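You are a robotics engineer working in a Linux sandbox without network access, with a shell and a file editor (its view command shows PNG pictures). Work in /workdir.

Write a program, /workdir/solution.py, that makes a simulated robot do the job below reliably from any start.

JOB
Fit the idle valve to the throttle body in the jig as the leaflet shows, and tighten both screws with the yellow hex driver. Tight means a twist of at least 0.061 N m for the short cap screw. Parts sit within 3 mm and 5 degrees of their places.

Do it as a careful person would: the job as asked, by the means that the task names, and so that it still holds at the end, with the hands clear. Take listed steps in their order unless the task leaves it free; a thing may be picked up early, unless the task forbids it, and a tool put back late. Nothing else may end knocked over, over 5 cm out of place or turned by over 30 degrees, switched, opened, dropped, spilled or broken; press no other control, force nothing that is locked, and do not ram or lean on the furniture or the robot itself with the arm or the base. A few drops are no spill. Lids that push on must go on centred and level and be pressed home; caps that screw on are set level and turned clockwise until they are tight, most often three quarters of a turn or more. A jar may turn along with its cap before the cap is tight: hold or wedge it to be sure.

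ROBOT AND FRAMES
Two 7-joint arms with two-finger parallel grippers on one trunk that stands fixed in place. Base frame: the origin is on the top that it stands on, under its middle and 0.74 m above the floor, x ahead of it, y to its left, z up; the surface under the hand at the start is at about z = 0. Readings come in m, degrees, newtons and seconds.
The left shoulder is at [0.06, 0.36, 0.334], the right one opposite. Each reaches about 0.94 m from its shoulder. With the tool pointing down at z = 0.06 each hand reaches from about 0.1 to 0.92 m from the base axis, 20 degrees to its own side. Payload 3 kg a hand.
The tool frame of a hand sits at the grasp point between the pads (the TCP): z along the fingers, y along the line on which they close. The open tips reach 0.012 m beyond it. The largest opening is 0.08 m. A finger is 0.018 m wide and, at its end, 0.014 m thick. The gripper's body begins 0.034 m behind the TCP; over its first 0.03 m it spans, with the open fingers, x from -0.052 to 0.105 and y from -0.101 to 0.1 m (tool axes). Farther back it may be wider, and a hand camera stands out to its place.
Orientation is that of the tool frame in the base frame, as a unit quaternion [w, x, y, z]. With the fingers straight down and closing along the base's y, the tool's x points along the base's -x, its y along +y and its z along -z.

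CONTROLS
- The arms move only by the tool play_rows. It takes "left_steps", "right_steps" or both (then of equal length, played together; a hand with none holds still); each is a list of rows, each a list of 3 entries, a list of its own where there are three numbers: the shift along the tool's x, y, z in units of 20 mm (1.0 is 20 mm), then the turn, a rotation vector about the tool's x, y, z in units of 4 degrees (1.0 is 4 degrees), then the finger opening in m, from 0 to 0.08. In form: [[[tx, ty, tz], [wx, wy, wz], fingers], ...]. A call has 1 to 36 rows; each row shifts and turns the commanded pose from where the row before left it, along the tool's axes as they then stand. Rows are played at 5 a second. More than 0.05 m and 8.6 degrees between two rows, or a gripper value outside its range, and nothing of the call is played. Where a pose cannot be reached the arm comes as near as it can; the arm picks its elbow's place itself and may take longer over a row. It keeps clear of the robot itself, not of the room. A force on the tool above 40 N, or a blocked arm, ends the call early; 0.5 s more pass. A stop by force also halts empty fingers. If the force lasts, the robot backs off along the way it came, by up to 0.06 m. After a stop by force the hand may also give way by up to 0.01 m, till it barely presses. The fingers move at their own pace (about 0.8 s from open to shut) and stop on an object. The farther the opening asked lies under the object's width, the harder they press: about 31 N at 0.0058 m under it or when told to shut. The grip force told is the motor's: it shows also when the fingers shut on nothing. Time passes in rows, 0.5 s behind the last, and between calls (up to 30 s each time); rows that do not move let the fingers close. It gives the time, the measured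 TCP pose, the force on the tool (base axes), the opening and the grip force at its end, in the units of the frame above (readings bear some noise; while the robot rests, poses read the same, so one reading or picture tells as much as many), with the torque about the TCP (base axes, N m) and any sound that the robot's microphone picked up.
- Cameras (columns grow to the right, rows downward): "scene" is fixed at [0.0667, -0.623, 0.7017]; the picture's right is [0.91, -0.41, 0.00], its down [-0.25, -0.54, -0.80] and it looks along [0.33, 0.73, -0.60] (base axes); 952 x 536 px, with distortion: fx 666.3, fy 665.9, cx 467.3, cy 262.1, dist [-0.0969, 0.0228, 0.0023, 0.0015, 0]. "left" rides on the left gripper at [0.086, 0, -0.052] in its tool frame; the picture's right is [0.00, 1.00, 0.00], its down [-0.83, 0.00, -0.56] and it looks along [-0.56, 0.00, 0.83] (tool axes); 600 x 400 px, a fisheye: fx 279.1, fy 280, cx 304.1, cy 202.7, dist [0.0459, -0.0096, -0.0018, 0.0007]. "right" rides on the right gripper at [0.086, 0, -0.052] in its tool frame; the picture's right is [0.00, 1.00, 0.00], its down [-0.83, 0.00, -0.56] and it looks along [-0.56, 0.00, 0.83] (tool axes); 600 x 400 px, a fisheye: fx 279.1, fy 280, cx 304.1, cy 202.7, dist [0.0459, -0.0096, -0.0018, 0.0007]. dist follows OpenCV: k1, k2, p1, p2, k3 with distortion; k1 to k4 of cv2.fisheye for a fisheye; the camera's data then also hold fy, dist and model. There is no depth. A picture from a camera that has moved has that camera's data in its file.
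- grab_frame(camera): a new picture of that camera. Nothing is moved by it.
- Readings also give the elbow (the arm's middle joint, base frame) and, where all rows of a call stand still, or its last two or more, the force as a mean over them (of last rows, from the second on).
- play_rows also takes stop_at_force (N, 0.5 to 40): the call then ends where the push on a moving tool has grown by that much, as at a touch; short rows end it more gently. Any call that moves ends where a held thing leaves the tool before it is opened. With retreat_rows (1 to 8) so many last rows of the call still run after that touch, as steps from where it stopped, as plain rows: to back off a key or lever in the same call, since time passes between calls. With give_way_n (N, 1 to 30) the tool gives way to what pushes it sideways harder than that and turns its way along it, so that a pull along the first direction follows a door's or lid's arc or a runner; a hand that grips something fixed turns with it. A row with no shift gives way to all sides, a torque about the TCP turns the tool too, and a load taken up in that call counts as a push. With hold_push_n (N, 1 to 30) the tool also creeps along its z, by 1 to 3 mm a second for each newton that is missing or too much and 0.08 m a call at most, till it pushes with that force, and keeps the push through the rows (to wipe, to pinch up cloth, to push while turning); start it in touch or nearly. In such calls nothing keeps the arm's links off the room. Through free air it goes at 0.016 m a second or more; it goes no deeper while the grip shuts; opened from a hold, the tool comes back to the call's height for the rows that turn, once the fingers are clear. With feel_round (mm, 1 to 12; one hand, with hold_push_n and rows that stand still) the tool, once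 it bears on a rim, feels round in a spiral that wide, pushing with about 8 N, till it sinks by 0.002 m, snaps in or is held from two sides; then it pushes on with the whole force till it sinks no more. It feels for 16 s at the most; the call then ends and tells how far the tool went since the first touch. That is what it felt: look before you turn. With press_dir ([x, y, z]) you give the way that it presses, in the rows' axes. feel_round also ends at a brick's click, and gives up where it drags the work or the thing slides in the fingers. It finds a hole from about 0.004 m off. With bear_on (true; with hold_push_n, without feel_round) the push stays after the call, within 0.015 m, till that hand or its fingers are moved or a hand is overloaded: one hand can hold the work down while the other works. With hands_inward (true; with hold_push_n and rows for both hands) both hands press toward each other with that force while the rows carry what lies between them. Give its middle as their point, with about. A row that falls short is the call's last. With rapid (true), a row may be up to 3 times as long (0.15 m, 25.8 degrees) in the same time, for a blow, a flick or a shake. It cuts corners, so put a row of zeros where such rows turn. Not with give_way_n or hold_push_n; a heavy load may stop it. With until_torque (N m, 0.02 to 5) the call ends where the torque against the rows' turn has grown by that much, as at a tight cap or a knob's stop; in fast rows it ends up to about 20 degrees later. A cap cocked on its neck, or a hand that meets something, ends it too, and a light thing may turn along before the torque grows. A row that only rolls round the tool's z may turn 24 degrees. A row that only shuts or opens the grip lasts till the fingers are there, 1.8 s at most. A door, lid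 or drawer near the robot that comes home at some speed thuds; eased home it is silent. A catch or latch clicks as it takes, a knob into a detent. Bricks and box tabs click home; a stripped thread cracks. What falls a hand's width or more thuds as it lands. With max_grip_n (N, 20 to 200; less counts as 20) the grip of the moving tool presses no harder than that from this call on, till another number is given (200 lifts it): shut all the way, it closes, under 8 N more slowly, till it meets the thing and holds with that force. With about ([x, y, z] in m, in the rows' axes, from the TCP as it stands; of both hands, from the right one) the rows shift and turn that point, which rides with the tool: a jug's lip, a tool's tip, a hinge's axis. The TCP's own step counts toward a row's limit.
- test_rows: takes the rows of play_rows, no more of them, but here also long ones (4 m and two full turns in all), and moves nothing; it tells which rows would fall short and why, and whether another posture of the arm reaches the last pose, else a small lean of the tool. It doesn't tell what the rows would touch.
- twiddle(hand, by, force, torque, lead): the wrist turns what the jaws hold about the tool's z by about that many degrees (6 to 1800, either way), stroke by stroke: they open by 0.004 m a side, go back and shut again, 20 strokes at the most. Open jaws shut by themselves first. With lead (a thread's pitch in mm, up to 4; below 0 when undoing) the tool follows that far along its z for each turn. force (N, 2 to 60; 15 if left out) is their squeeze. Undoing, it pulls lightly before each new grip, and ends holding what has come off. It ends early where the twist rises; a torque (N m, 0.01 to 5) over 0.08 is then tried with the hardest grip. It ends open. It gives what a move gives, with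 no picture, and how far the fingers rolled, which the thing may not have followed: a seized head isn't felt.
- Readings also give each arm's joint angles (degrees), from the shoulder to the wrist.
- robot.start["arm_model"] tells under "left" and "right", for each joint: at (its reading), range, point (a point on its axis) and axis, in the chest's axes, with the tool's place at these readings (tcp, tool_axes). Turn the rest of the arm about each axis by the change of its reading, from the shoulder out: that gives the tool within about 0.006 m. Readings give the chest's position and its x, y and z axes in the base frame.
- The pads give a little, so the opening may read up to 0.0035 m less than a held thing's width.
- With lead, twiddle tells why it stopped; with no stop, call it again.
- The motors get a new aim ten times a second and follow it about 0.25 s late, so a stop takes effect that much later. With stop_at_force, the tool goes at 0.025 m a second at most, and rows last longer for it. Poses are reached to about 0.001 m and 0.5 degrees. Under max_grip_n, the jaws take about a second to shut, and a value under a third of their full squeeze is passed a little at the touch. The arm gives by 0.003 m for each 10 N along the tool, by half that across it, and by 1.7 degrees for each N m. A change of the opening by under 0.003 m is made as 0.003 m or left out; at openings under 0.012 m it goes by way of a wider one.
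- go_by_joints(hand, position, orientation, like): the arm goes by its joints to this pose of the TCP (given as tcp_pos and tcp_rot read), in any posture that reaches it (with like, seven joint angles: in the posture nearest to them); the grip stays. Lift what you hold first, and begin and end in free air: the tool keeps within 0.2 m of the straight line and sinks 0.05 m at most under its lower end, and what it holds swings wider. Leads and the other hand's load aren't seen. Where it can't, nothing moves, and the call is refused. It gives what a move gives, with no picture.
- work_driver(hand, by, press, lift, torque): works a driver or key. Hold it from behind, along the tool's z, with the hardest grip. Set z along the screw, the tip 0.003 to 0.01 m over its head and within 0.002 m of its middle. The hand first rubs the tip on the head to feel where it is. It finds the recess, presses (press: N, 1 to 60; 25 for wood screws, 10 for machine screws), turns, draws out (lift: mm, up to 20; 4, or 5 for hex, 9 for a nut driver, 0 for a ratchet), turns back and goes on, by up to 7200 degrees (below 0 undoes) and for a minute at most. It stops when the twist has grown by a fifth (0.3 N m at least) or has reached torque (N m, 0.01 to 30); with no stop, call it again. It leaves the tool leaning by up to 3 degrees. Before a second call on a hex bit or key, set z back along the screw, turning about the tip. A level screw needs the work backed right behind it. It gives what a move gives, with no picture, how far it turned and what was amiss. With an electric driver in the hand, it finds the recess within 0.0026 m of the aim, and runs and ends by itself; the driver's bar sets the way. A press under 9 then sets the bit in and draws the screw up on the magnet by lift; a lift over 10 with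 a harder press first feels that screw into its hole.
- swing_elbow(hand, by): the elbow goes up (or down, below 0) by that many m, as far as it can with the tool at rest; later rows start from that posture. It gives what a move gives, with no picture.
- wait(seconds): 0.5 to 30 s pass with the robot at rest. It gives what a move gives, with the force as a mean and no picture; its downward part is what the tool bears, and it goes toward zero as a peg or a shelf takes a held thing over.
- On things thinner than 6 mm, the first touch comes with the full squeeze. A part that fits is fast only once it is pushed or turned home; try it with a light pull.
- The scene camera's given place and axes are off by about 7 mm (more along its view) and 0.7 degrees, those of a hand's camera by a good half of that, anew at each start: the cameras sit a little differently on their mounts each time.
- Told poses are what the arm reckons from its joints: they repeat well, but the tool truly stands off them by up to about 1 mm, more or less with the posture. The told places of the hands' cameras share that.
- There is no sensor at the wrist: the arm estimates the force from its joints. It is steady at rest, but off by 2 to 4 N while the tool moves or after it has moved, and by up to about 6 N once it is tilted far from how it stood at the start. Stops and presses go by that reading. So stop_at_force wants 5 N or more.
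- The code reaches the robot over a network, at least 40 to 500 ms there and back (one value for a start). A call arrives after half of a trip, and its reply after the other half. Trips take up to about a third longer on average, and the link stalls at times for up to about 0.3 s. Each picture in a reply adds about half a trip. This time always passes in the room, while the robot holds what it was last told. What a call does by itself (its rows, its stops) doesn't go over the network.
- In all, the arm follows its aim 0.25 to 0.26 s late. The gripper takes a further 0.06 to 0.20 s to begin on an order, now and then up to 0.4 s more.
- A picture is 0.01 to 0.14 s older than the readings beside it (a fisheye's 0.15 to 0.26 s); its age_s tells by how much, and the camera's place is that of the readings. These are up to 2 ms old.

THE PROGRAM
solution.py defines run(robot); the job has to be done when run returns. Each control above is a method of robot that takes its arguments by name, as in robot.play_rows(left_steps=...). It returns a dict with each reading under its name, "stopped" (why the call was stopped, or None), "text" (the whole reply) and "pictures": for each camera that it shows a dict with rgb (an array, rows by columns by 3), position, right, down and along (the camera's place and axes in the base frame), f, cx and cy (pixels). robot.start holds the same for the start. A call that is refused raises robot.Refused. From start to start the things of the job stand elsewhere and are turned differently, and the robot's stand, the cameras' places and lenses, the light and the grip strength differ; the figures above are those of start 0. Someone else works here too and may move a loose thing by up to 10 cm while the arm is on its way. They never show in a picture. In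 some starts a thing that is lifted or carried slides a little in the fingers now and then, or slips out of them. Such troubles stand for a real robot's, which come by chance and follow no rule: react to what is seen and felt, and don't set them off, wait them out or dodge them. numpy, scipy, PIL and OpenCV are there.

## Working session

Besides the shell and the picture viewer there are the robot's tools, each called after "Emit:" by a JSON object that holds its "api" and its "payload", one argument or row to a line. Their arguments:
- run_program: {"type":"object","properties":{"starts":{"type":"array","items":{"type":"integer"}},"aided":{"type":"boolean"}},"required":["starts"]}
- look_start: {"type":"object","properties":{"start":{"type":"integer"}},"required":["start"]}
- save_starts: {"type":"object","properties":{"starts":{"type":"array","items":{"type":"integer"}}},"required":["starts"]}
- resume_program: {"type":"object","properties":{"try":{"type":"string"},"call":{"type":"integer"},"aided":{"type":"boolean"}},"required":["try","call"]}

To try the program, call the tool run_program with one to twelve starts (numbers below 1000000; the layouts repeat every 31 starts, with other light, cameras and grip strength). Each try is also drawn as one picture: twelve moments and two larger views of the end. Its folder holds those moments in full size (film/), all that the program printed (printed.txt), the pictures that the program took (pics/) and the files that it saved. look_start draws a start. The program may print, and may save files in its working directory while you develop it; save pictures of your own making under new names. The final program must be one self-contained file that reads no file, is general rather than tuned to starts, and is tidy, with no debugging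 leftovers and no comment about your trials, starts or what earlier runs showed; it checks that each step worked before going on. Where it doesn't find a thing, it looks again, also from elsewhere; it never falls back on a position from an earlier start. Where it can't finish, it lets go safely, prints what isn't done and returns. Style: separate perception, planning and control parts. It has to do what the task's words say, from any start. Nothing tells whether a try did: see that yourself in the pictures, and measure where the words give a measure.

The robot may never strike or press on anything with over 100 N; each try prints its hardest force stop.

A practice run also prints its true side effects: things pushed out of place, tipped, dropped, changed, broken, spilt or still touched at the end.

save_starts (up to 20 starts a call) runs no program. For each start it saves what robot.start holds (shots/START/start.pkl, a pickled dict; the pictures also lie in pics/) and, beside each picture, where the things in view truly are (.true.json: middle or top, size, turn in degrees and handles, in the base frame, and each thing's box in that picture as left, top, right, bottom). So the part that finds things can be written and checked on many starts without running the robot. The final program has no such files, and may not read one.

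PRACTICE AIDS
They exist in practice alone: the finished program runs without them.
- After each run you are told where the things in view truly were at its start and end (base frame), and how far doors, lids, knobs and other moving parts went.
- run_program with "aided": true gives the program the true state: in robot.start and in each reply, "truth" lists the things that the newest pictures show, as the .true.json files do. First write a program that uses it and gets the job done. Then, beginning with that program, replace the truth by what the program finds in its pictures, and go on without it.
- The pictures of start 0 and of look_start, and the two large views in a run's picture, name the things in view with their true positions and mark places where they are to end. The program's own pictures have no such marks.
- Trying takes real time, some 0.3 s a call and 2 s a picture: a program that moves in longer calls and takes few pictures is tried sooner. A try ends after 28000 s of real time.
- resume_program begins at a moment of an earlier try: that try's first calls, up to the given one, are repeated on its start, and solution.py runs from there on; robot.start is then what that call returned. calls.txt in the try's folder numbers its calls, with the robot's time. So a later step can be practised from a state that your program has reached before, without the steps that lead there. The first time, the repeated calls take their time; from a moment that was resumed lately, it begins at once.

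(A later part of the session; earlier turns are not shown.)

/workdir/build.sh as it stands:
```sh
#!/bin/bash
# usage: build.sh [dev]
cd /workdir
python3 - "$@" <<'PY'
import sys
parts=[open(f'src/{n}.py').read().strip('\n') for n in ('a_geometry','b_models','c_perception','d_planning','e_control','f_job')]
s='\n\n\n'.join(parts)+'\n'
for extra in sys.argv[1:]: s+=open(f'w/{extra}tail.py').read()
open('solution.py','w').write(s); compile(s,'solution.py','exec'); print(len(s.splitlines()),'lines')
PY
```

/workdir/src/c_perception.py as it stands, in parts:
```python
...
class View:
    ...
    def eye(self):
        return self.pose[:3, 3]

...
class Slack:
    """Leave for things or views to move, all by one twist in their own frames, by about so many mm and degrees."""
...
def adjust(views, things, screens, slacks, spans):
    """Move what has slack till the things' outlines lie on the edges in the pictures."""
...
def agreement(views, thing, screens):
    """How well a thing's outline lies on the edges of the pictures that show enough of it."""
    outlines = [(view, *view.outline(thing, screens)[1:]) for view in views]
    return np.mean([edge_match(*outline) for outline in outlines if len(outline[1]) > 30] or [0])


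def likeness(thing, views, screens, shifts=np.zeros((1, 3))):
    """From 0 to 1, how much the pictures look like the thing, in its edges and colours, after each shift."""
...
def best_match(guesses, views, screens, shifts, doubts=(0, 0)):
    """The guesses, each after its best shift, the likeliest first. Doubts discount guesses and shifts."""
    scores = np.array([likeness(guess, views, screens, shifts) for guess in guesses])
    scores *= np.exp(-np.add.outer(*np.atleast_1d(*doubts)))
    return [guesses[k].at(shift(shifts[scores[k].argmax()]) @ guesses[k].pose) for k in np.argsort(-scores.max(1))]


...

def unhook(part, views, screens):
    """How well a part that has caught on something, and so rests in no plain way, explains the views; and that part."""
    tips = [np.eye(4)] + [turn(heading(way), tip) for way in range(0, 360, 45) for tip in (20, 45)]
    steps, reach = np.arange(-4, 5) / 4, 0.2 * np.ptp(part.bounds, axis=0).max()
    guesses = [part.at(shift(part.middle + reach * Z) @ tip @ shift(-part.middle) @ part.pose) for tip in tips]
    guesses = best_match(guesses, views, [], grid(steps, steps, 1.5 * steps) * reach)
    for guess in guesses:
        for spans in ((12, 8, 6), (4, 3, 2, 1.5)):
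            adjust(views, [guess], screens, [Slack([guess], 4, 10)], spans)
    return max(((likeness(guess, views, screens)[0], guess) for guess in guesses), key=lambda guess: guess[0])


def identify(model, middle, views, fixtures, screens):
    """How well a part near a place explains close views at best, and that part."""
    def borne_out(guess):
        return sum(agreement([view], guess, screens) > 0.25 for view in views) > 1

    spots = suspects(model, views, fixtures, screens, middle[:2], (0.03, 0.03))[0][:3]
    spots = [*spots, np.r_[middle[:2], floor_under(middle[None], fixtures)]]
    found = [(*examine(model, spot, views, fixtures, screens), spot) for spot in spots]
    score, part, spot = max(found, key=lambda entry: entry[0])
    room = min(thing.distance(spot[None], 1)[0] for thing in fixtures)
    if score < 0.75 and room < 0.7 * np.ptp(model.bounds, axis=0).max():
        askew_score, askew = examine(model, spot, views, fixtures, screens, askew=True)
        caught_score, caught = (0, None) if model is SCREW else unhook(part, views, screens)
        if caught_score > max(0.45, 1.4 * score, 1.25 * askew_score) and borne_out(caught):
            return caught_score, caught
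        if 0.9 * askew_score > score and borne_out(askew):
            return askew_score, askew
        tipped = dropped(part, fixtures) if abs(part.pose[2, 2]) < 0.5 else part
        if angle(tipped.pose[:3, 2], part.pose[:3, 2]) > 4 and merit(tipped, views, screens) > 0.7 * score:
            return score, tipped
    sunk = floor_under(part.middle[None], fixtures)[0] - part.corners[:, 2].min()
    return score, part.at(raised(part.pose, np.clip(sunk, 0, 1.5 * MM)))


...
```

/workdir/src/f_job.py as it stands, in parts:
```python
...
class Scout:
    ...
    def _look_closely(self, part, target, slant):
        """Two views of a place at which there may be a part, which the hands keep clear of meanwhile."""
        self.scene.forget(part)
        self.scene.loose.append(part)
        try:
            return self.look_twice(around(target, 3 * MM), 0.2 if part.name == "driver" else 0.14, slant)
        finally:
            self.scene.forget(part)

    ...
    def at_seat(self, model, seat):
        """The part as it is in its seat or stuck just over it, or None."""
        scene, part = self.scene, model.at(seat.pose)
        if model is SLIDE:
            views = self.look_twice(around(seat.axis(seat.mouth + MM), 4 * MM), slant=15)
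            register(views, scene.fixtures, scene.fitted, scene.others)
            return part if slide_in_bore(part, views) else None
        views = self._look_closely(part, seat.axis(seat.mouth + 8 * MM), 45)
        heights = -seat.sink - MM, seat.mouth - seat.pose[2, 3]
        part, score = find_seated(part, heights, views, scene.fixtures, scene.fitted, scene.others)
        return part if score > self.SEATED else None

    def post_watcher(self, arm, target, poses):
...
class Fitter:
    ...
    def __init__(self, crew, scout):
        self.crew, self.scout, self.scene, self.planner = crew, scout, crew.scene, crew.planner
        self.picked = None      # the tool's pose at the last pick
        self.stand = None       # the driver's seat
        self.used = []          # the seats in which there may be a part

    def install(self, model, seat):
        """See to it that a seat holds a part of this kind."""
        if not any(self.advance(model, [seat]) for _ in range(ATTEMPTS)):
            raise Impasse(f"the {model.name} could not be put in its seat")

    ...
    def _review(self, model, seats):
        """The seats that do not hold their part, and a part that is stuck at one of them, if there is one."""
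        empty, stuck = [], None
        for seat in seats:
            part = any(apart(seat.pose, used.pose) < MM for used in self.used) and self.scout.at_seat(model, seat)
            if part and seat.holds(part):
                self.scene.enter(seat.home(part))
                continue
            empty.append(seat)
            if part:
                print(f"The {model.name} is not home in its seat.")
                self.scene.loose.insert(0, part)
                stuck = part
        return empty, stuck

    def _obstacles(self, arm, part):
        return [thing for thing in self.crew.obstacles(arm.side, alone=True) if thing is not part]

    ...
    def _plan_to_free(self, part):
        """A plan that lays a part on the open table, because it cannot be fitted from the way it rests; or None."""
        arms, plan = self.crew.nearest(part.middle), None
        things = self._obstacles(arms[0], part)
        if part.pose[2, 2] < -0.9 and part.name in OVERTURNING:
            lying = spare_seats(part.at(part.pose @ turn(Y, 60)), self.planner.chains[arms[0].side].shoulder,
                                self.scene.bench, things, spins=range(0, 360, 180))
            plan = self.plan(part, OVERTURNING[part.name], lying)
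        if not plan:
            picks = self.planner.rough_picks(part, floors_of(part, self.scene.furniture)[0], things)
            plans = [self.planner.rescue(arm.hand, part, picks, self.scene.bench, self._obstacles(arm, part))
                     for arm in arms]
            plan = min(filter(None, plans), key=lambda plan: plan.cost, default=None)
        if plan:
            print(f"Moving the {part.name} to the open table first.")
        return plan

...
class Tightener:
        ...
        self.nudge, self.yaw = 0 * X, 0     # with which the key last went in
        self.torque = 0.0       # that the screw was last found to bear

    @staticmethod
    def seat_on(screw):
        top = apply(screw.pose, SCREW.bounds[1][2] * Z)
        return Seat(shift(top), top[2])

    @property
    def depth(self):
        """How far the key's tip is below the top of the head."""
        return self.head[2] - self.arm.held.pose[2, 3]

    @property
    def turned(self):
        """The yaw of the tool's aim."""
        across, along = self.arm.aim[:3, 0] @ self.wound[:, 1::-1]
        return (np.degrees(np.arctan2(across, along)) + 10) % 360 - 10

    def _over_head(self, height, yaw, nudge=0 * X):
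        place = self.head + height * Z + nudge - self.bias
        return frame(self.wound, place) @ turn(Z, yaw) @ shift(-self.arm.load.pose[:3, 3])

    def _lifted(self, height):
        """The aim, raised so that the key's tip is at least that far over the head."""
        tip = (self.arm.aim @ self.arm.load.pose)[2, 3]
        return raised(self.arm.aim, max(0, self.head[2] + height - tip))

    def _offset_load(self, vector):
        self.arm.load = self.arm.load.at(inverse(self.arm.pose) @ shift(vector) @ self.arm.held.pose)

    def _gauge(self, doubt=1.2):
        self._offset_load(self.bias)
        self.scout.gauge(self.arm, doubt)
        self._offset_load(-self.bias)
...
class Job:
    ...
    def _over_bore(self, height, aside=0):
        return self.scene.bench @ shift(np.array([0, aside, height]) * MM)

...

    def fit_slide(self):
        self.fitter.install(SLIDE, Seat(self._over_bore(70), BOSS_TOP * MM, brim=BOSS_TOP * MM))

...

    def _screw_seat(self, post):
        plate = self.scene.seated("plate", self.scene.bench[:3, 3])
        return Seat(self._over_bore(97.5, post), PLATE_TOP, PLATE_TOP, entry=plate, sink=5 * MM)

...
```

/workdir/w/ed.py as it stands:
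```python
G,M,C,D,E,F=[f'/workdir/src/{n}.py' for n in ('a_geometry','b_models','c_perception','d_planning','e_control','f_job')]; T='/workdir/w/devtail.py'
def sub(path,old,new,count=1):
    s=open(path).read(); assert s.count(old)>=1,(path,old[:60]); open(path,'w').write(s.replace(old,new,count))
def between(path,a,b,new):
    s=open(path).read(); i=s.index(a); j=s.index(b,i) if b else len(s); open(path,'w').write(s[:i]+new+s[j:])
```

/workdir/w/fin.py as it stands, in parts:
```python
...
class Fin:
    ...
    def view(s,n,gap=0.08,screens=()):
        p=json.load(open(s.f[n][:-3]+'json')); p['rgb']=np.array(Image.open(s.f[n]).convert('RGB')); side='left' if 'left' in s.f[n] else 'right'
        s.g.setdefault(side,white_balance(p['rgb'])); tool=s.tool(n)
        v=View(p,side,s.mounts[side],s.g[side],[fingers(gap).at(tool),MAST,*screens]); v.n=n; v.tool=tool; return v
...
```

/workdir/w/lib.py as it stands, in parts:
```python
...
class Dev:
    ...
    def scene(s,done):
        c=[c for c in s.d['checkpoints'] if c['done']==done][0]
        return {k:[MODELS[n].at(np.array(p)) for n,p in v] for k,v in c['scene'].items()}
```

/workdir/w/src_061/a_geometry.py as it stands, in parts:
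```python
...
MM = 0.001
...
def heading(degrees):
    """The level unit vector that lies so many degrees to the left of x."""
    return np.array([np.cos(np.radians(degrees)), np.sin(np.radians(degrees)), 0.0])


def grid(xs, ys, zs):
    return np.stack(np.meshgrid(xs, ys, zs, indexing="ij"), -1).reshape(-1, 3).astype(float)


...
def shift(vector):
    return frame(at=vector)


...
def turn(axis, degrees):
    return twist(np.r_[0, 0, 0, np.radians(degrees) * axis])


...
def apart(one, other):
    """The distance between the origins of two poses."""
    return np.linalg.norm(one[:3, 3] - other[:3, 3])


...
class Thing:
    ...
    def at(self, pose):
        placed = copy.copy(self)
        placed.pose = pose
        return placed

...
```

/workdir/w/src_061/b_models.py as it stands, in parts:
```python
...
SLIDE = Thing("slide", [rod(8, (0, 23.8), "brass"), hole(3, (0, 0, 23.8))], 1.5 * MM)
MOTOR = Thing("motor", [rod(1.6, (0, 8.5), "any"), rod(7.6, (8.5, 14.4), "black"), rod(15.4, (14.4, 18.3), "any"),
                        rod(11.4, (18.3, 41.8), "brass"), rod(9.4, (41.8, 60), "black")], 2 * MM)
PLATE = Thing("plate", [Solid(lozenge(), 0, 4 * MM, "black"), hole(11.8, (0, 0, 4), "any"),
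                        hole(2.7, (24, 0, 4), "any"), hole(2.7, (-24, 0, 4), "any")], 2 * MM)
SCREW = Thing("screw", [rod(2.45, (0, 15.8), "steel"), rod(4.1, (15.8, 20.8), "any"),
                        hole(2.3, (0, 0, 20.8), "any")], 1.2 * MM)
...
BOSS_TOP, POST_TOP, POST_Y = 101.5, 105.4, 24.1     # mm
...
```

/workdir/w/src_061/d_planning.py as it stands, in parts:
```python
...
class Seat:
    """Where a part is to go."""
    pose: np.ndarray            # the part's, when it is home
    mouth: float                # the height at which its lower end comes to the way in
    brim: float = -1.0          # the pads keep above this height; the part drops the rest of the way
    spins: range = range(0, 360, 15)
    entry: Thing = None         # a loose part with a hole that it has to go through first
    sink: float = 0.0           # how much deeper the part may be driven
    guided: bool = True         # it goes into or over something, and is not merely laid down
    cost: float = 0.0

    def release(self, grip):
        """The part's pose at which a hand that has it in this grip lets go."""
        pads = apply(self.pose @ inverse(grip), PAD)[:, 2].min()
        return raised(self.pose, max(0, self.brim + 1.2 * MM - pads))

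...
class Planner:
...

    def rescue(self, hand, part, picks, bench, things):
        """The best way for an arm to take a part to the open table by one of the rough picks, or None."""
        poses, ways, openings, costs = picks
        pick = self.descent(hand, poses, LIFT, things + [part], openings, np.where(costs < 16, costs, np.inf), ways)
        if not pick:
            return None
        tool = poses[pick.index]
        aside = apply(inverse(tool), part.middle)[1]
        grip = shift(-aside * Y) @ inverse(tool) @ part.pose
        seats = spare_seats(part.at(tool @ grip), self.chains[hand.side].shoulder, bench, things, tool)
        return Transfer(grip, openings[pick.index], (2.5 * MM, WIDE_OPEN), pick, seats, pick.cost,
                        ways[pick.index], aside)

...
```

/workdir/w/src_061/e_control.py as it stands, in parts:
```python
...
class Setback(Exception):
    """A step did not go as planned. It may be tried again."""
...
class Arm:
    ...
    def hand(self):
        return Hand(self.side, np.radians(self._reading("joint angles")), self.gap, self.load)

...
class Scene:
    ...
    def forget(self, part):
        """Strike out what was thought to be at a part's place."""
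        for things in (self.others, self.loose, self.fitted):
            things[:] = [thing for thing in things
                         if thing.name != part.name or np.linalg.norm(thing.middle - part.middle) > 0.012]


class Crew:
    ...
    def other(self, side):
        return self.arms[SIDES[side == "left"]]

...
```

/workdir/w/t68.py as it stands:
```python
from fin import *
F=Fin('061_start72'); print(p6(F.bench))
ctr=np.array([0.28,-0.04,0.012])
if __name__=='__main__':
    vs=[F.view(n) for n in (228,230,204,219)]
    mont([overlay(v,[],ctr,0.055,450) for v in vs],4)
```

```bash
cd /workdir/w; python3 - <<'EOF'
exec(open('ed.py').read())
# places from which a part could not be fitted are shunned
sub(D,'''    def rescue(self, hand, part, picks, bench, things):
        """The best way for an arm to take a part to the open table by one of the rough picks, or None."""''','''    def rescue(self, hand, part, picks, bench, things, shunned):
        """The best way for an arm to take a part by one of the rough picks to a place that is not shunned, or None."""''')
sub(D,"self.chains[hand.side].shoulder, bench, things, tool)","self.chains[hand.side].shoulder, bench, things + shunned, tool)")
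sub(F,'''        self.used = []          # the seats in which there may be a part
''','''        self.used = []          # the seats in which there may be a part
        self.dead_ends = []     # parts as they lay where they could not be fitted from
''')
sub(F,'''        things = self._obstacles(arms[0], part)
        if part.pose''','''        things = self._obstacles(arms[0], part)
        shunned = [thing for thing in self.dead_ends if thing.name == part.name]
        self.dead_ends.append(part.at(part.pose))
        if part.pose''')
sub(F,"self.scene.bench, things, spins=range(0, 360, 180))","self.scene.bench, things + shunned, spins=range(0, 360, 180))")
sub(F,"self.planner.rescue(arm.hand, part, picks, self.scene.bench, self._obstacles(arm, part))","self.planner.rescue(arm.hand, part, picks, self.scene.bench, self._obstacles(arm, part), shunned)")
# what lies beneath a part that has gone is looked at again
sub(D,'''    sink: float = 0.0  ''','''    beneath: tuple = ()         # the kind of part that it covers, and that part's seat
    sink: float = 0.0  ''')
sub(F,'''        """The seats that do not hold their part, and a part that is stuck at one of them, if there is one."""
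        empty, stuck = [], None
        for seat in seats:
            part = any(apart(seat.pose, used.pose) < MM for used in self.used) and self.scout.at_seat(model, seat)
''','''        """The seats that do not hold their part, and a part that is stuck at one of them, if there is one.

        Whatever has knocked a part off its seat may have taken the one beneath along, so that one is seen to.
        """
        empty, stuck = [], None
        for seat in seats:
            used = any(apart(seat.pose, other.pose) < MM for other in self.used)
            part = used and self.scout.at_seat(model, seat)
''')
sub(F,'''                stuck = part
''','''                stuck = part
            elif used and seat.beneath:
                self.install(*seat.beneath)
''')
between(F,'    def fit_slide(self)','    def _screw_seat','''    @property
    def _slide(self):
        return SLIDE, Seat(self._over_bore(70), BOSS_TOP * MM, brim=BOSS_TOP * MM)

    @property
    def _motor(self):
        return MOTOR, Seat(self._over_bore(BOSS_TOP - 14.2), BOSS_TOP * MM, beneath=self._slide)

    def fit_slide(self):
        self.fitter.install(*self._slide)

    def fit_motor(self):
        self.fitter.install(*self._motor)

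    def fit_plate(self):
        pose = self._over_bore(POST_TOP) @ turn(Z, 90)
        self.fitter.install(PLATE, Seat(pose, (BOSS_TOP + 45.6) * MM, spins=range(0, 360, 180), beneath=self._motor))

''')
sub(F,'''            self.scene.forget(part)
            raise Setback(f"the {part.name} is no longer there")''','''            self.scene.forget(part)
            self.mirages.append(part)
            raise Setback(f"the {part.name} is no longer there")''')
sub(F,'''        return part if score > self.SEATED else None
''','''        if score > self.SEATED:
            return part
        return unhook(part, views, scene.solid)[1]
''')
between(C,'def unhook','def identify','''def borne_out(guess, views, screens):
    """Whether a guess lies on edges in more than one view."""
    return sum(agreement([view], guess, screens) > 0.25 for view in views) > 1


def unhook(part, views, screens):
    """How well a part that has caught on something, at any tilt, explains the views, and that part; or 0 and None.

    With so much freedom, only a clear likeness counts. A screw is too small and too plain for that.
    """
    if part.name == "screw":
        return 0, None
    tips = [np.eye(4)] + [turn(heading(way), tip) for way in range(0, 360, 45) for tip in (20, 45)]
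    steps, reach = np.arange(-4, 5) / 4, 0.2 * np.ptp(part.bounds, axis=0).max()
    guesses = [part.at(shift(part.middle + reach * Z) @ tip @ shift(-part.middle) @ part.pose) for tip in tips]
    guesses = best_match(guesses, views, [], grid(steps, steps, 1.5 * steps) * reach)
    for guess, spans in itertools.product(guesses, ((12, 8, 6), (4, 3, 2, 1.5))):
        adjust(views, [guess], screens, [Slack([guess], 4, 10)], spans)
    score, guess = max(((likeness(guess, views, screens)[0], guess) for guess in guesses), key=lambda entry: entry[0])
    return (score, guess) if score > 0.45 and borne_out(guess, views, screens) else (0, None)


''')
sub(C,'''    def borne_out(guess):
        return sum(agreement([view], guess, screens) > 0.25 for view in views) > 1

''','')
sub(C,"(0, None) if model is SCREW else unhook(part, views, screens)","unhook(part, views, screens)")
sub(C,"if caught_score > max(0.45, 1.4 * score, 1.25 * askew_score) and borne_out(caught):","if caught and caught_score > max(1.4 * score, 1.25 * askew_score):")
sub(C,"and borne_out(askew):","and borne_out(askew, views, screens):")
sub(F,'''        if score > self.SEATED:
            return part
        return unhook(part, views, scene.solid)[1]
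''','''        return part if score > self.SEATED else unhook(part, views, scene.solid)[1]
''')
EOF
cd ..; awk 'length>120{print FILENAME": "FNR}' src/*; ./build.sh; cat w/mkresume.py; cat w/resumetail.py | head -30 | cut -c1-250; cat w/hack2.py | head -30
```

```text
2607 lines
"""usage: mkresume.py RUN STEPS_DONE -> w/resumetail.py ; prints the call to resume from"""
import sys,pickle
d=pickle.load(open(f'/workdir/runs/{sys.argv[1]}/dev.pkl','rb')); c=[c for c in d['checkpoints'] if c['done']==int(sys.argv[2])][0]
if len(sys.argv)>3: c['n']=int(sys.argv[3])
IN=[int(x) for x in sys.argv[4].split(',') if x] if len(sys.argv)>4 else []      # y signs of screw seats that were used
HACK=open(sys.argv[5]).read() if len(sys.argv)>5 else ''
open('/workdir/w/resumetail.py','w').write(f'''
_C={c!r}
_ARM={d['start']['arm_model']!r}
def _resume(job):
    M={{t.name:t for t in (SLIDE,MOTOR,PLATE,SCREW,DRIVER,JIG,HOLDERS,LEAFLET)}}
    for k,v in _C['scene'].items(): setattr(job.scene,k,[M[n].at(np.array(p)) for n,p in v])
    job.scene.unknown=[]; job.scout.mounts={{k:np.array(v) for k,v in _C['mounts'].items()}}; job.scout.surveys=1
    job.fitter.stand=Seat(job.scene.bench@STAND,STAND_TOP,spins=range(0,360,60)); _S['done']=_C['done']; _S['n']=_C['n']
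    for n in ('find_jig','fit_slide','fit_motor','fit_plate','put_in_screws','tighten_screws')[:_C['done']]: setattr(job,n,lambda n=n:delattr(job,n))
    B=job.scene.bench; job.fitter.used=[job.fitter.stand]+[Seat(t.pose,0) for t in job.scene.fitted]+[Seat(job._over_bore(97.5,y*POST_Y),0) for y in {IN!r}]
    job.scene.others[1:]=[DRIVER.at(B@STAND)] if _C['done']<6 else []
    job.posts=job.posts*(_C['done']<6)
    exec({HACK!r},globals(),dict(job=job))
    _S['done']=0; job.run()
_S['main']=_resume
_oldrun=run
def run(robot):
    robot.start.setdefault('arm_model',_ARM); _oldrun(robot)
''')
print('resume at call',c['n'])

_C={'n': 487, 'done': 7, 'mounts': {'left': [[0.9999510353817973, -0.002790463214210212, 0.009494216867211896, 0.0016873135879251827], [0.0027817351125352754, 0.9999956962914331, 0.0009323885325174945, -0.00028049120791795635], [-0.009496777802770777
_ARM={'left': {'at': [34.01, 14.55, 3.85, 95.8, -1.02, 69.72, 38.13], 'range': [[-164.0, 164.0], [-99.0, 99.0], [-164.0, 164.0], [6.0, 174.0], [-164.0, 164.0], [-33.0, 179.0], [-209.0, 119.0]], 'point': [[0.06, 0.36, 0.0], [0.06, 0.36, 0.0], [0.1258,
def _resume(job):
    M={t.name:t for t in (SLIDE,MOTOR,PLATE,SCREW,DRIVER,JIG,HOLDERS,LEAFLET)}
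    for k,v in _C['scene'].items(): setattr(job.scene,k,[M[n].at(np.array(p)) for n,p in v])
    job.scene.unknown=[]; job.scout.mounts={k:np.array(v) for k,v in _C['mounts'].items()}; job.scout.surveys=1
    job.fitter.stand=Seat(job.scene.bench@STAND,STAND_TOP,spins=range(0,360,60)); _S['done']=_C['done']; _S['n']=_C['n']
    for n in ('find_jig','fit_slide','fit_motor','fit_plate','put_in_screws','tighten_screws')[:_C['done']]: setattr(job,n,lambda n=n:delattr(job,n))
    B=job.scene.bench; job.fitter.used=[job.fitter.stand]+[Seat(t.pose,0) for t in job.scene.fitted]+[Seat(job._over_bore(97.5,y*POST_Y),0) for y in [-1, 1]]
    job.scene.others[1:]=[DRIVER.at(B@STAND)] if _C['done']<6 else []
    job.posts=job.posts*(_C['done']<6)
    exec('',globals(),dict(job=job))
    _S['done']=0; job.run()
_S['main']=_resume
_oldrun=run
def run(robot):
    robot.start.setdefault('arm_model',_ARM); _oldrun(robot)
# practice only: drag loose parts and measure how far they went
def _drags(job=job):
    for model in (SLIDE,SCREW,SLIDE,SCREW):
        try:
            p=job.scout.find(model); a=p.middle.copy(); job.fitter._drag(p); want=p.middle-a
            q=job.scout.find(model); L('HACK dragged',model.name,'wanted',(want*1000).round(),'got',((q.middle-a)*1000).round())
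        except Setback as s: L('HACK setback',s)
    raise Impasse('hack end')
job.fit_slide=_drags
```

```bash
cd /workdir; ls; wc -l solution.py; ls runs 2>/dev/null | tail -5
```

```text
build.sh
pics
runs
shots
solution.py
src
start0
w
2607 solution.py
078_start80
079_start80
080_start82
081_start82
082_start82
```

```bash
cd /workdir/w; cat t70.py; timeout 500 python3 t70.py 2>&1 | tail -20
```

```text
from mc import *
from t68 import F as Fi,ctr
rng=np.random.default_rng(0); crew,scene,fit=setup(72%31,rng); seats=seats_for('plate',scene); print(p6(scene.bench))
vs=[Fi.view(n) for n in (228,230)]
for v in vs: v.mark_steel(Fi.fx+Fi.others)
s,p=identify(PLATE,ctr,vs,Fi.fx+Fi.others[:1],Fi.fx+Fi.others); print(s,p6(p.pose),floors_of(p,scene.furniture))
scene.loose.insert(0,p)
for f in (lambda:fit.plan(p,NECKS['plate'],seats),lambda:fit._plan_to_free(p)):
    plan=f(); print(plan and (plan.cost,plan.pick.side,plan.opening,p6(plan.grip)))
[ 360.28 -225.18   -0.18   -0.      0.      0.07]
[ 360. -225.    0.    0.    0.    0.]
0.735207335472221 [280.41 -39.96   9.59  -4.34 -17.78   7.49] [np.float64(-0.0004056705975927395), np.float64(0.014)]
None
Moving the plate to the open table first.
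(np.float64(4.798564319515531), 'left', np.float64(0.0545256502807632), array([  7.02,   0.02,  12.72, 160.69, -55.36, -30.08]))
```

```bash
cd /workdir; grep -n "def at_seat" -A48 src/f_job.py; grep -n "def unhook" -B22 -A75 src/c_perception.py
```

```text
224:    def at_seat(self, model, seat):
225-        """The part as it is in its seat or stuck just over it, or None."""
226-        scene, part = self.scene, model.at(seat.pose)
227-        if model is SLIDE:
228-            views = self.look_twice(around(seat.axis(seat.mouth + MM), 4 * MM), slant=15)
229-            register(views, scene.fixtures, scene.fitted, scene.others)
230-            return part if slide_in_bore(part, views) else None
231-        views = self._look_closely(part, seat.axis(seat.mouth + 8 * MM), 45)
232-        heights = -seat.sink - MM, seat.mouth - seat.pose[2, 3]
233-        part, score = find_seated(part, heights, views, scene.fixtures, scene.fitted, scene.others)
234-        return part if score > self.SEATED else unhook(part, views, scene.solid)[1]
235-
236-    def post_watcher(self, arm, target, poses):
237-        """Bring the other camera to where it sees the target across the line of sight of the arm's own."""
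238-        watcher, there = self.crew.other(arm.side), arm.holding(shift(target) @ frame(arm.held.pose[:3, :3]))
239-        eyes, costs = eyes_round(target, 0.14, 66)
240-        sights = unit(eyes - target)
241-        own_sight = unit(apply(there, CAMERA[:3, 3]) - target)
242-        costs += 4 * (sights @ own_sight) ** 2 + 1.5 * (1 - np.abs(sights @ there[:3, 1]))
243-        choice = self.planner.viewpoint(watcher.hand, around(target, 4 * MM), eyes, costs,
244-                                        self.crew.obstacles(watcher.side) + self.planner.sweep(arm.hand, poses),
245-                                        self.scene.solid + self.planner.sweep(arm.hand, [there]))
246-        self.backdrop = None
247-        if choice:
248-            with contextlib.suppress(Setback):
249-                self.crew.travel(choice)
250-                self.crew.link.call("wait", seconds=0.5)
251-                self.backdrop = self.snap(watcher)
252-
253-    def gauge(self, arm, doubt=1.2):
254-        """Measure the held part against the fixtures, and enter how it sits in the hand."""
255-        scene = self.scene
256-        views = [self.snap(arm)]
257-        if self.backdrop:
258-            views.append(self.snap(self.crew.other(arm.side)))
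259-            views[1].subtract(self.backdrop)
260-        elif not (views[0].outline(arm.held, [])[0][:, 2] < 0.02).any():
261-            return
262-        held, score = find_held(arm.held, arm.pose, views, scene.fixtures, scene.fitted, scene.others, doubt)
263-        if score > 0.2:
264-            arm.load = held.at(inverse(arm.pose) @ held.pose)
265-
266-
267-# ======================================================================================
268-# The job: fitting the parts
269-# ======================================================================================
270-
271-ATTEMPTS = 20
272-HOVER = 0.012           # how far over its seat's mouth a held part is measured
373-        flats = [laid(model, spot + step, lean, yaw) for step in grid(*[np.linspace(-reach, reach, 5)] * 2, [0])
374-                 for lean, yaw in turns if lean % 180 or model is PLATE]
375-        guesses = [guess for guess, flat in zip([dropped(flat, fixtures) for flat in flats], flats)
376-                   if angle(guess.pose[:3, 2], flat.pose[:3, 2]) > 5]
377-        guesses = best_match(guesses, views, screens,
378-                             grid(*[steps[np.abs(steps) < 0.35 * reach]] * 2, [0]))[:4] if guesses else []
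379-        guesses = [dropped(guess, fixtures) for guess in guesses]
380-    else:
381-        floors = floor_under(spot + grid(*[np.linspace(-0.4, 0.4, 15)] * 2, [0]) * size[0], fixtures)
382-        guesses = [laid(model, np.r_[spot[:2], height], *way) for height in {spot[2], floors.max()} for way in turns]
383-        guesses = best_match(guesses, views, screens, grid(steps, steps, [0]))[:4]
384-    for thing in guesses:
385-        settle(thing, views, screens)
386-    return max(((merit(thing, views, screens), thing) for thing in guesses),
387-               key=lambda guess: guess[0], default=(0, None))
388-
389-
390-def borne_out(guess, views, screens):
391-    """Whether a guess lies on edges in more than one view."""
392-    return sum(agreement([view], guess, screens) > 0.25 for view in views) > 1
393-
394-
395:def unhook(part, views, screens):
396-    """How well a part that has caught on something, at any tilt, explains the views, and that part; or 0 and None.
397-
398-    With so much freedom, only a clear likeness counts. A screw is too small and too plain for that.
399-    """
400-    if part.name == "screw":
401-        return 0, None
402-    tips = [np.eye(4)] + [turn(heading(way), tip) for way in range(0, 360, 45) for tip in (20, 45)]
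403-    steps, reach = np.arange(-4, 5) / 4, 0.2 * np.ptp(part.bounds, axis=0).max()
404-    guesses = [part.at(shift(part.middle + reach * Z) @ tip @ shift(-part.middle) @ part.pose) for tip in tips]
405-    guesses = best_match(guesses, views, [], grid(steps, steps, 1.5 * steps) * reach)
406-    for guess, spans in itertools.product(guesses, ((12, 8, 6), (4, 3, 2, 1.5))):
407-        adjust(views, [guess], screens, [Slack([guess], 4, 10)], spans)
408-    score, guess = max(((likeness(guess, views, screens)[0], guess) for guess in guesses), key=lambda entry: entry[0])
409-    return (score, guess) if score > 0.45 and borne_out(guess, views, screens) else (0, None)
410-
411-
412-def identify(model, middle, views, fixtures, screens):
413-    """How well a part near a place explains close views at best, and that part."""
414-    spots = suspects(model, views, fixtures, screens, middle[:2], (0.03, 0.03))[0][:3]
415-    spots = [*spots, np.r_[middle[:2], floor_under(middle[None], fixtures)]]
416-    found = [(*examine(model, spot, views, fixtures, screens), spot) for spot in spots]
417-    score, part, spot = max(found, key=lambda entry: entry[0])
418-    room = min(thing.distance(spot[None], 1)[0] for thing in fixtures)
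419-    if score < 0.75 and room < 0.7 * np.ptp(model.bounds, axis=0).max():
420-        askew_score, askew = examine(model, spot, views, fixtures, screens, askew=True)
421-        caught_score, caught = unhook(part, views, screens)
422-        if caught and caught_score > max(1.4 * score, 1.25 * askew_score):
423-            return caught_score, caught
424-        if 0.9 * askew_score > score and borne_out(askew, views, screens):
425-            return askew_score, askew
426-        tipped = dropped(part, fixtures) if abs(part.pose[2, 2]) < 0.5 else part
427-        if angle(tipped.pose[:3, 2], part.pose[:3, 2]) > 4 and merit(tipped, views, screens) > 0.7 * score:
428-            return score, tipped
429-    sunk = floor_under(part.middle[None], fixtures)[0] - part.corners[:, 2].min()
430-    return score, part.at(raised(part.pose, np.clip(sunk, 0, 1.5 * MM)))
431-
432-
433-def hole_seen(slide, views, screens):
434-    """Above 0 where the pictures show the slide's hole at its upper end, below 0 at its lower, else 0."""
435-    length, votes = SLIDE.bounds[1][2], []
436-    rings = np.array([np.column_stack([circle(radius, corners=12), np.zeros(12)]) for radius in (0.8, 1.6, 2.4, 6)])
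437-    for view, (height, way) in itertools.product(views, ((length, 1), (0, -1))):
438-        points = apply(slide.pose, rings + height * Z)
439-        facing = unit(view.eye - points[0, 0]) @ slide.pose[:3, 2] * way
440-        if facing > 0.5 and view.scale(points[0, 0]) < 0.9 * MM and view.sees(np.vstack(points), screens).mean() > 0.8:
441-            light = sample(view.image, view.project(points)).mean(2)
442-            votes.append(way * np.clip(0.62 - np.percentile(light[:3], 20) / np.median(light[3]), -0.3, 0.3))
443-    return np.mean(votes) if votes else 0.0
444-
445-
446-def slide_in_bore(slide, views):
447-    """Whether the pictures show brass, with a hole in it, where the slide's top belongs."""
448-    ring = apply(slide.pose, np.column_stack([circle(5.8, corners=24), np.full(24, SLIDE.bounds[1][2])]))
449-    brass = max(sample(view.tones["brass"], view.project(ring)).mean() for view in views)
450-    return brass > 0.3 and hole_seen(slide, views, []) > 0
451-
452-
453-def register(views, fixtures, fitted, screens, loose=()):
454-    """Bring close views into line with the fixtures, and loose slacks with the views. A fitted plate may turn."""
455-    slacks = [Slack([part], 0, (0, 0, 2)) for part in fitted if part.name == "plate"] + list(loose)
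456-    things = fixtures + fitted + [slack.movers[0] for slack in loose]
457-    adjust(views, things, screens, slacks + wobbles(views, 0.4 if loose else 0.8), (3, 2, 1.5) if loose else (5, 3, 2))
458-
459-
460-def find_held(held, tool, views, fixtures, fitted, screens, doubt):
461-    """Where a held part truly is, and its likeness.
462-
463-    It is taken to have slid or swung between the pads only where that fits better by the factor doubt.
464-    """
465-    register(views, fixtures, fitted, screens + [held])
466-    things, pivot, length = fixtures + fitted + screens, tool @ shift(8 * MM * Z), held.bounds[1][2]
467-    guesses = [held.at(held.pose)]
468-    if held.name == "driver":
469-        guesses += best_match([held], views, things, -np.outer(np.arange(0, 0.3 * length, MM), held.pose[:3, 2]))
470-    if len(views) > 1:
```

```bash
cd /workdir; cat w/fin.py; cat w/t58.py; cat w/t68.py; cat w/lib.py
```

```text
# offline views of a final-build run
from lib import *
class Fin:
    def __init__(s,run):
        s.run=run; s.f={int(os.path.basename(f).split('_')[0]):f for f in glob.glob(f'/workdir/runs/{run}/pics/*.png') if 'scene' not in f and not os.path.basename(f).startswith('000')}
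        s.ns=sorted(s.f); s.g={}; s.mounts={k:np.eye(4) for k in SIDES}
        c=f'/workdir/runs/{run}/cal2.pkl'
        for n in s.ns[:6]: s.view(n)
        if os.path.exists(c): s.mounts,bench,leaf=pickle.load(open(c,'rb'))
        else:
            vs=[s.view(n) for n in s.ns[:6]]
            bench=match_footprint(vs,[JIG,HOLDERS],[0])[1]; leaf=LEAFLET.at(match_footprint(vs,[LEAFLET],range(-44,45,2))[1])
            fx=[JIG.at(bench),HOLDERS.at(bench)]
            for k,ch in calibrate(vs,fx,[leaf],(10,8,6,4,3)).items(): s.mounts[k]=s.mounts[k]@ch
            vs+=[s.view(n) for n in s.ns[6:14]]
            for k,ch in calibrate(vs,fx,[leaf,DRIVER.at(fx[0].pose@STAND)],(16,14,12,10,8,6,5,4,3)).items(): s.mounts[k]=s.mounts[k]@ch
            adjust(vs,[leaf],fx,[Slack([leaf],(20,20,0),(0,0,4))],(8,5,3,2))
            bench,leaf=fx[0].pose,leaf.pose; pickle.dump((s.mounts,bench,leaf),open(c,'wb'))
        s.bench=bench; s.fx=[JIG.at(bench),HOLDERS.at(bench)]; s.others=[LEAFLET.at(leaf),DRIVER.at(bench@STAND)]
    def view(s,n,gap=0.08,screens=()):
        p=json.load(open(s.f[n][:-3]+'json')); p['rgb']=np.array(Image.open(s.f[n]).convert('RGB')); side='left' if 'left' in s.f[n] else 'right'
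        s.g.setdefault(side,white_balance(p['rgb'])); tool=s.tool(n)
        v=View(p,side,s.mounts[side],s.g[side],[fingers(gap).at(tool),MAST,*screens]); v.n=n; v.tool=tool; return v
    def tool(s,n):
        p=json.load(open(s.f[n][:-3]+'json'))
        return frame(Rotation.from_matrix(np.column_stack([p[k] for k in('right','down','along')])).as_matrix(),p['position'])@inverse(CAMERA)
# re-run find_seated / find_held on logged dumps
from lib import *
tag,name=sys.argv[1:3]
for run in sorted(os.path.basename(os.path.dirname(f)) for p in sys.argv[3:] for f in glob.glob(f'/workdir/runs/{p}/dev.pkl')):
    D=Dev(run); B=D.scene(1)['fixtures'][0].pose
    for d in D.get(tag,name):
        th=d['things']; fx=th[:2]; ft=[t for t in th[2:] if t.name in('slide','motor','plate','screw')]; ot=[t for t in th[2:] if t.name in ('leaflet','driver')]; t0=time.time()
        if tag=='seated':
            p,s=find_seated(d['part'],{'plate':(-.001,.0417),'driver':(-.001,.046),'screw':(-.006,.012)}[name],d['views'],fx,ft,ot)
        else:
            if d['backdrop']: d['views'][1].subtract(d['backdrop'])
            p,s=find_held(d['held'],d['tool'],d['views'],fx,ft,ot,1.2)
        r=inverse(B)@p.pose; o=inverse(B)@d['found'].pose
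        print(run[4:],d['n'],'%.2f'%s,(r[:3,3]*1000).round(1),'x%.0f'%np.degrees(np.arctan2(r[1,0],r[0,0])),'moved %.1f'%(apart(r,o)*1000),'%.1fs'%(time.time()-t0))
from fin import *
F=Fin('061_start72'); print(p6(F.bench))
ctr=np.array([0.28,-0.04,0.012])
if __name__=='__main__':
    vs=[F.view(n) for n in (228,230,204,219)]
    mont([overlay(v,[],ctr,0.055,450) for v in vs],4)
import pickle,glob,os,sys,time,json
_parts=[f for f in ('a_geometry','b_models','c_perception','d_planning','e_control','f_job') if os.path.exists(f'/workdir/src/{f}.py')]
for _f in _parts: exec(compile(open(f'/workdir/src/{_f}.py').read(),f'/workdir/src/{_f}.py','exec'))
np.set_printoptions(precision=3,suppress=True,linewidth=200)
def data(run): return pickle.load(open(glob.glob(f'/workdir/runs/{run}/data.pkl')[0],'rb'))
def bright(im,g=0.8): return np.clip(255*(im/215.)**g,0,255).astype(np.uint8)
def mont(ims,w,path='/workdir/w/a.jpg',k=1):
    ims=list(ims)
    while len(ims)%w: ims.append(0*ims[0])
    im=np.vstack([np.hstack(ims[i:i+w]) for i in range(0,len(ims),w)])
    if im.ndim==3: im=im[:,:,::-1]
    cv2.imwrite(path,cv2.resize(im,None,fx=k,fy=k,interpolation=cv2.INTER_CUBIC) if k!=1 else im,[1,90])
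def overlay(v,things,ctr=None,rad=None,size=480,allsolids=False,grain=None,hide=True,g=0.75,col=(255,0,0)):
    img=v.image
    if ctr is None:
        k=1.5; u=np.array([300,200.]); r=np.array([300,200.]); sz=(900,600)
    else:
        u=v.project(ctr); r=np.ones(2)*rad/np.linalg.norm(v.eye-ctr)*279; k=size/2/r[0]; sz=(size,size)
    M=np.array([[-1/k,0,u[0]+r[0]],[0,-1/k,u[1]+r[1]]]); im=cv2.warpAffine(img,M,sz,flags=cv2.INTER_CUBIC|cv2.WARP_INVERSE_MAP)
    im=np.ascontiguousarray(bright(im.clip(0),g))
    for t in things:
        t2=Thing('x',[copy.copy(s) for s in t.solids],grain or t.grain).at(t.pose)
        if allsolids:
            for s in t2.solids: s.colour='any'
        P,_=t2.outline(v.eye); P=apply(t.pose,P)
        for o in things:
            if o is not t and hide: P=P[~o.hides(P,v.eye)]
        for q in ((u+r-v.project(P))*k):
            if np.abs(q).max()<5000: cv2.circle(im,(int(round(q[0])),int(round(q[1]))),1,col,-1)
    return im
def tru(d,name): return [t for t in d['truth'] if name in t['name']]
def true_leaflet(d):
    t=tru(d,'leaflet')[0]; return LEAFLET.at(shift(np.array(t['centre'])*[1,1,0])@turn(Z,t['yaw']+90)@shift([-0.0965,0,0]))
def runs(pat='02[4-9]'): return sorted(os.path.basename(os.path.dirname(f)) for f in glob.glob(f'/workdir/runs/{pat}*/data.pkl'))
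def mkviews(d,mounts=None):
    P=Planner(d['start']); out=[]; g={}
    for p in d['pics']:
        o='left' if p['side']=='right' else 'right'
        scr=[fingers(round(p['gap'],3)).at(p['tool']),MAST]+[c.pedestal for c in P.chains.values()]+P.bulk(Hand(o,p['other'],0.08))
        g.setdefault(p['side'],white_balance(p['rgb'])); v=View(p,p['side'],mounts[p['side']] if mounts else np.eye(4),g[p['side']],scr); v.tag=p['tag']; out.append(v)
    return out
def p6(T): return np.r_[T[:3,3]*1000,np.degrees(Rotation.from_matrix(T[:3,:3]).as_rotvec())].round(2)
def calibrated(r):
    d=data(r); c=pickle.load(open(f'/workdir/runs/{r}/cal.pkl','rb')); return d,mkviews(d,c['M']),[JIG.at(c['bench']),HOLDERS.at(c['bench']),LEAFLET.at(c['leaf'])]
from PIL import Image
LOW_AIR=UNSEEN
MODELS={t.name:t for t in (SLIDE,MOTOR,PLATE,SCREW,DRIVER,JIG,HOLDERS,LEAFLET)}
class Dev:
    def __init__(s,run):
        s.run=run; s.d=pickle.load(open(f'/workdir/runs/{run}/dev.pkl','rb')); s.P=Planner(s.d['start']); s.by={v['n']:v for v in s.d['views']}; s.dumps=s.d['dumps']
        s.trunk=[MAST]+[c.pedestal for c in s.P.chains.values()]
    def view(s,n):
        p=dict(s.by[n]); fs=sorted((f for f in glob.glob(f'/workdir/runs/{s.run}/pics/*.png') if not os.path.basename(f).startswith('000')),key=lambda f:int(os.path.basename(f).split('_')[0]))
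        f=[fs[-len(s.by):][list(s.by).index(n)]]; assert p['side'] in f[0]
        p['rgb']=np.array(Image.open(f[0]).convert('RGB')); o='left' if p['side']=='right' else 'right'
        s.g=getattr(s,'g',{})
        if 'gains' not in p and p['side'] not in s.g:
            s.g[p['side']]=white_balance(Image.open([f for f in fs if p['side'] in f][0]).convert('RGB'))
        v=View(p,p['side'],p['mount'],p['gains'] if 'gains' in p else s.g[p['side']],[fingers(round(p['gap'],3)).at(p['tool']),*s.trunk,*s.P.bulk(Hand(o,p['other'],p['ogap']))]); v.n=n; v.tool=p['tool']; return v
    def dec(s,x):
        if isinstance(x,tuple) and x and x[0]=='view': return s.view(x[1])
        if isinstance(x,tuple) and x and x[0]=='thing': return MODELS[x[1]].at(x[2])
        if isinstance(x,list): return [s.dec(y) for y in x]
        return x
    def get(s,tag,name=None):
        for d in s.dumps:
            if d['tag']==tag and (name is None or name in [v[1] for k,v in d.items() if k in('held','part','guess')]): yield {k:s.dec(v) for k,v in d.items()}
    def scene(s,done):
        c=[c for c in s.d['checkpoints'] if c['done']==done][0]
        return {k:[MODELS[n].at(np.array(p)) for n,p in v] for k,v in c['scene'].items()}
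```

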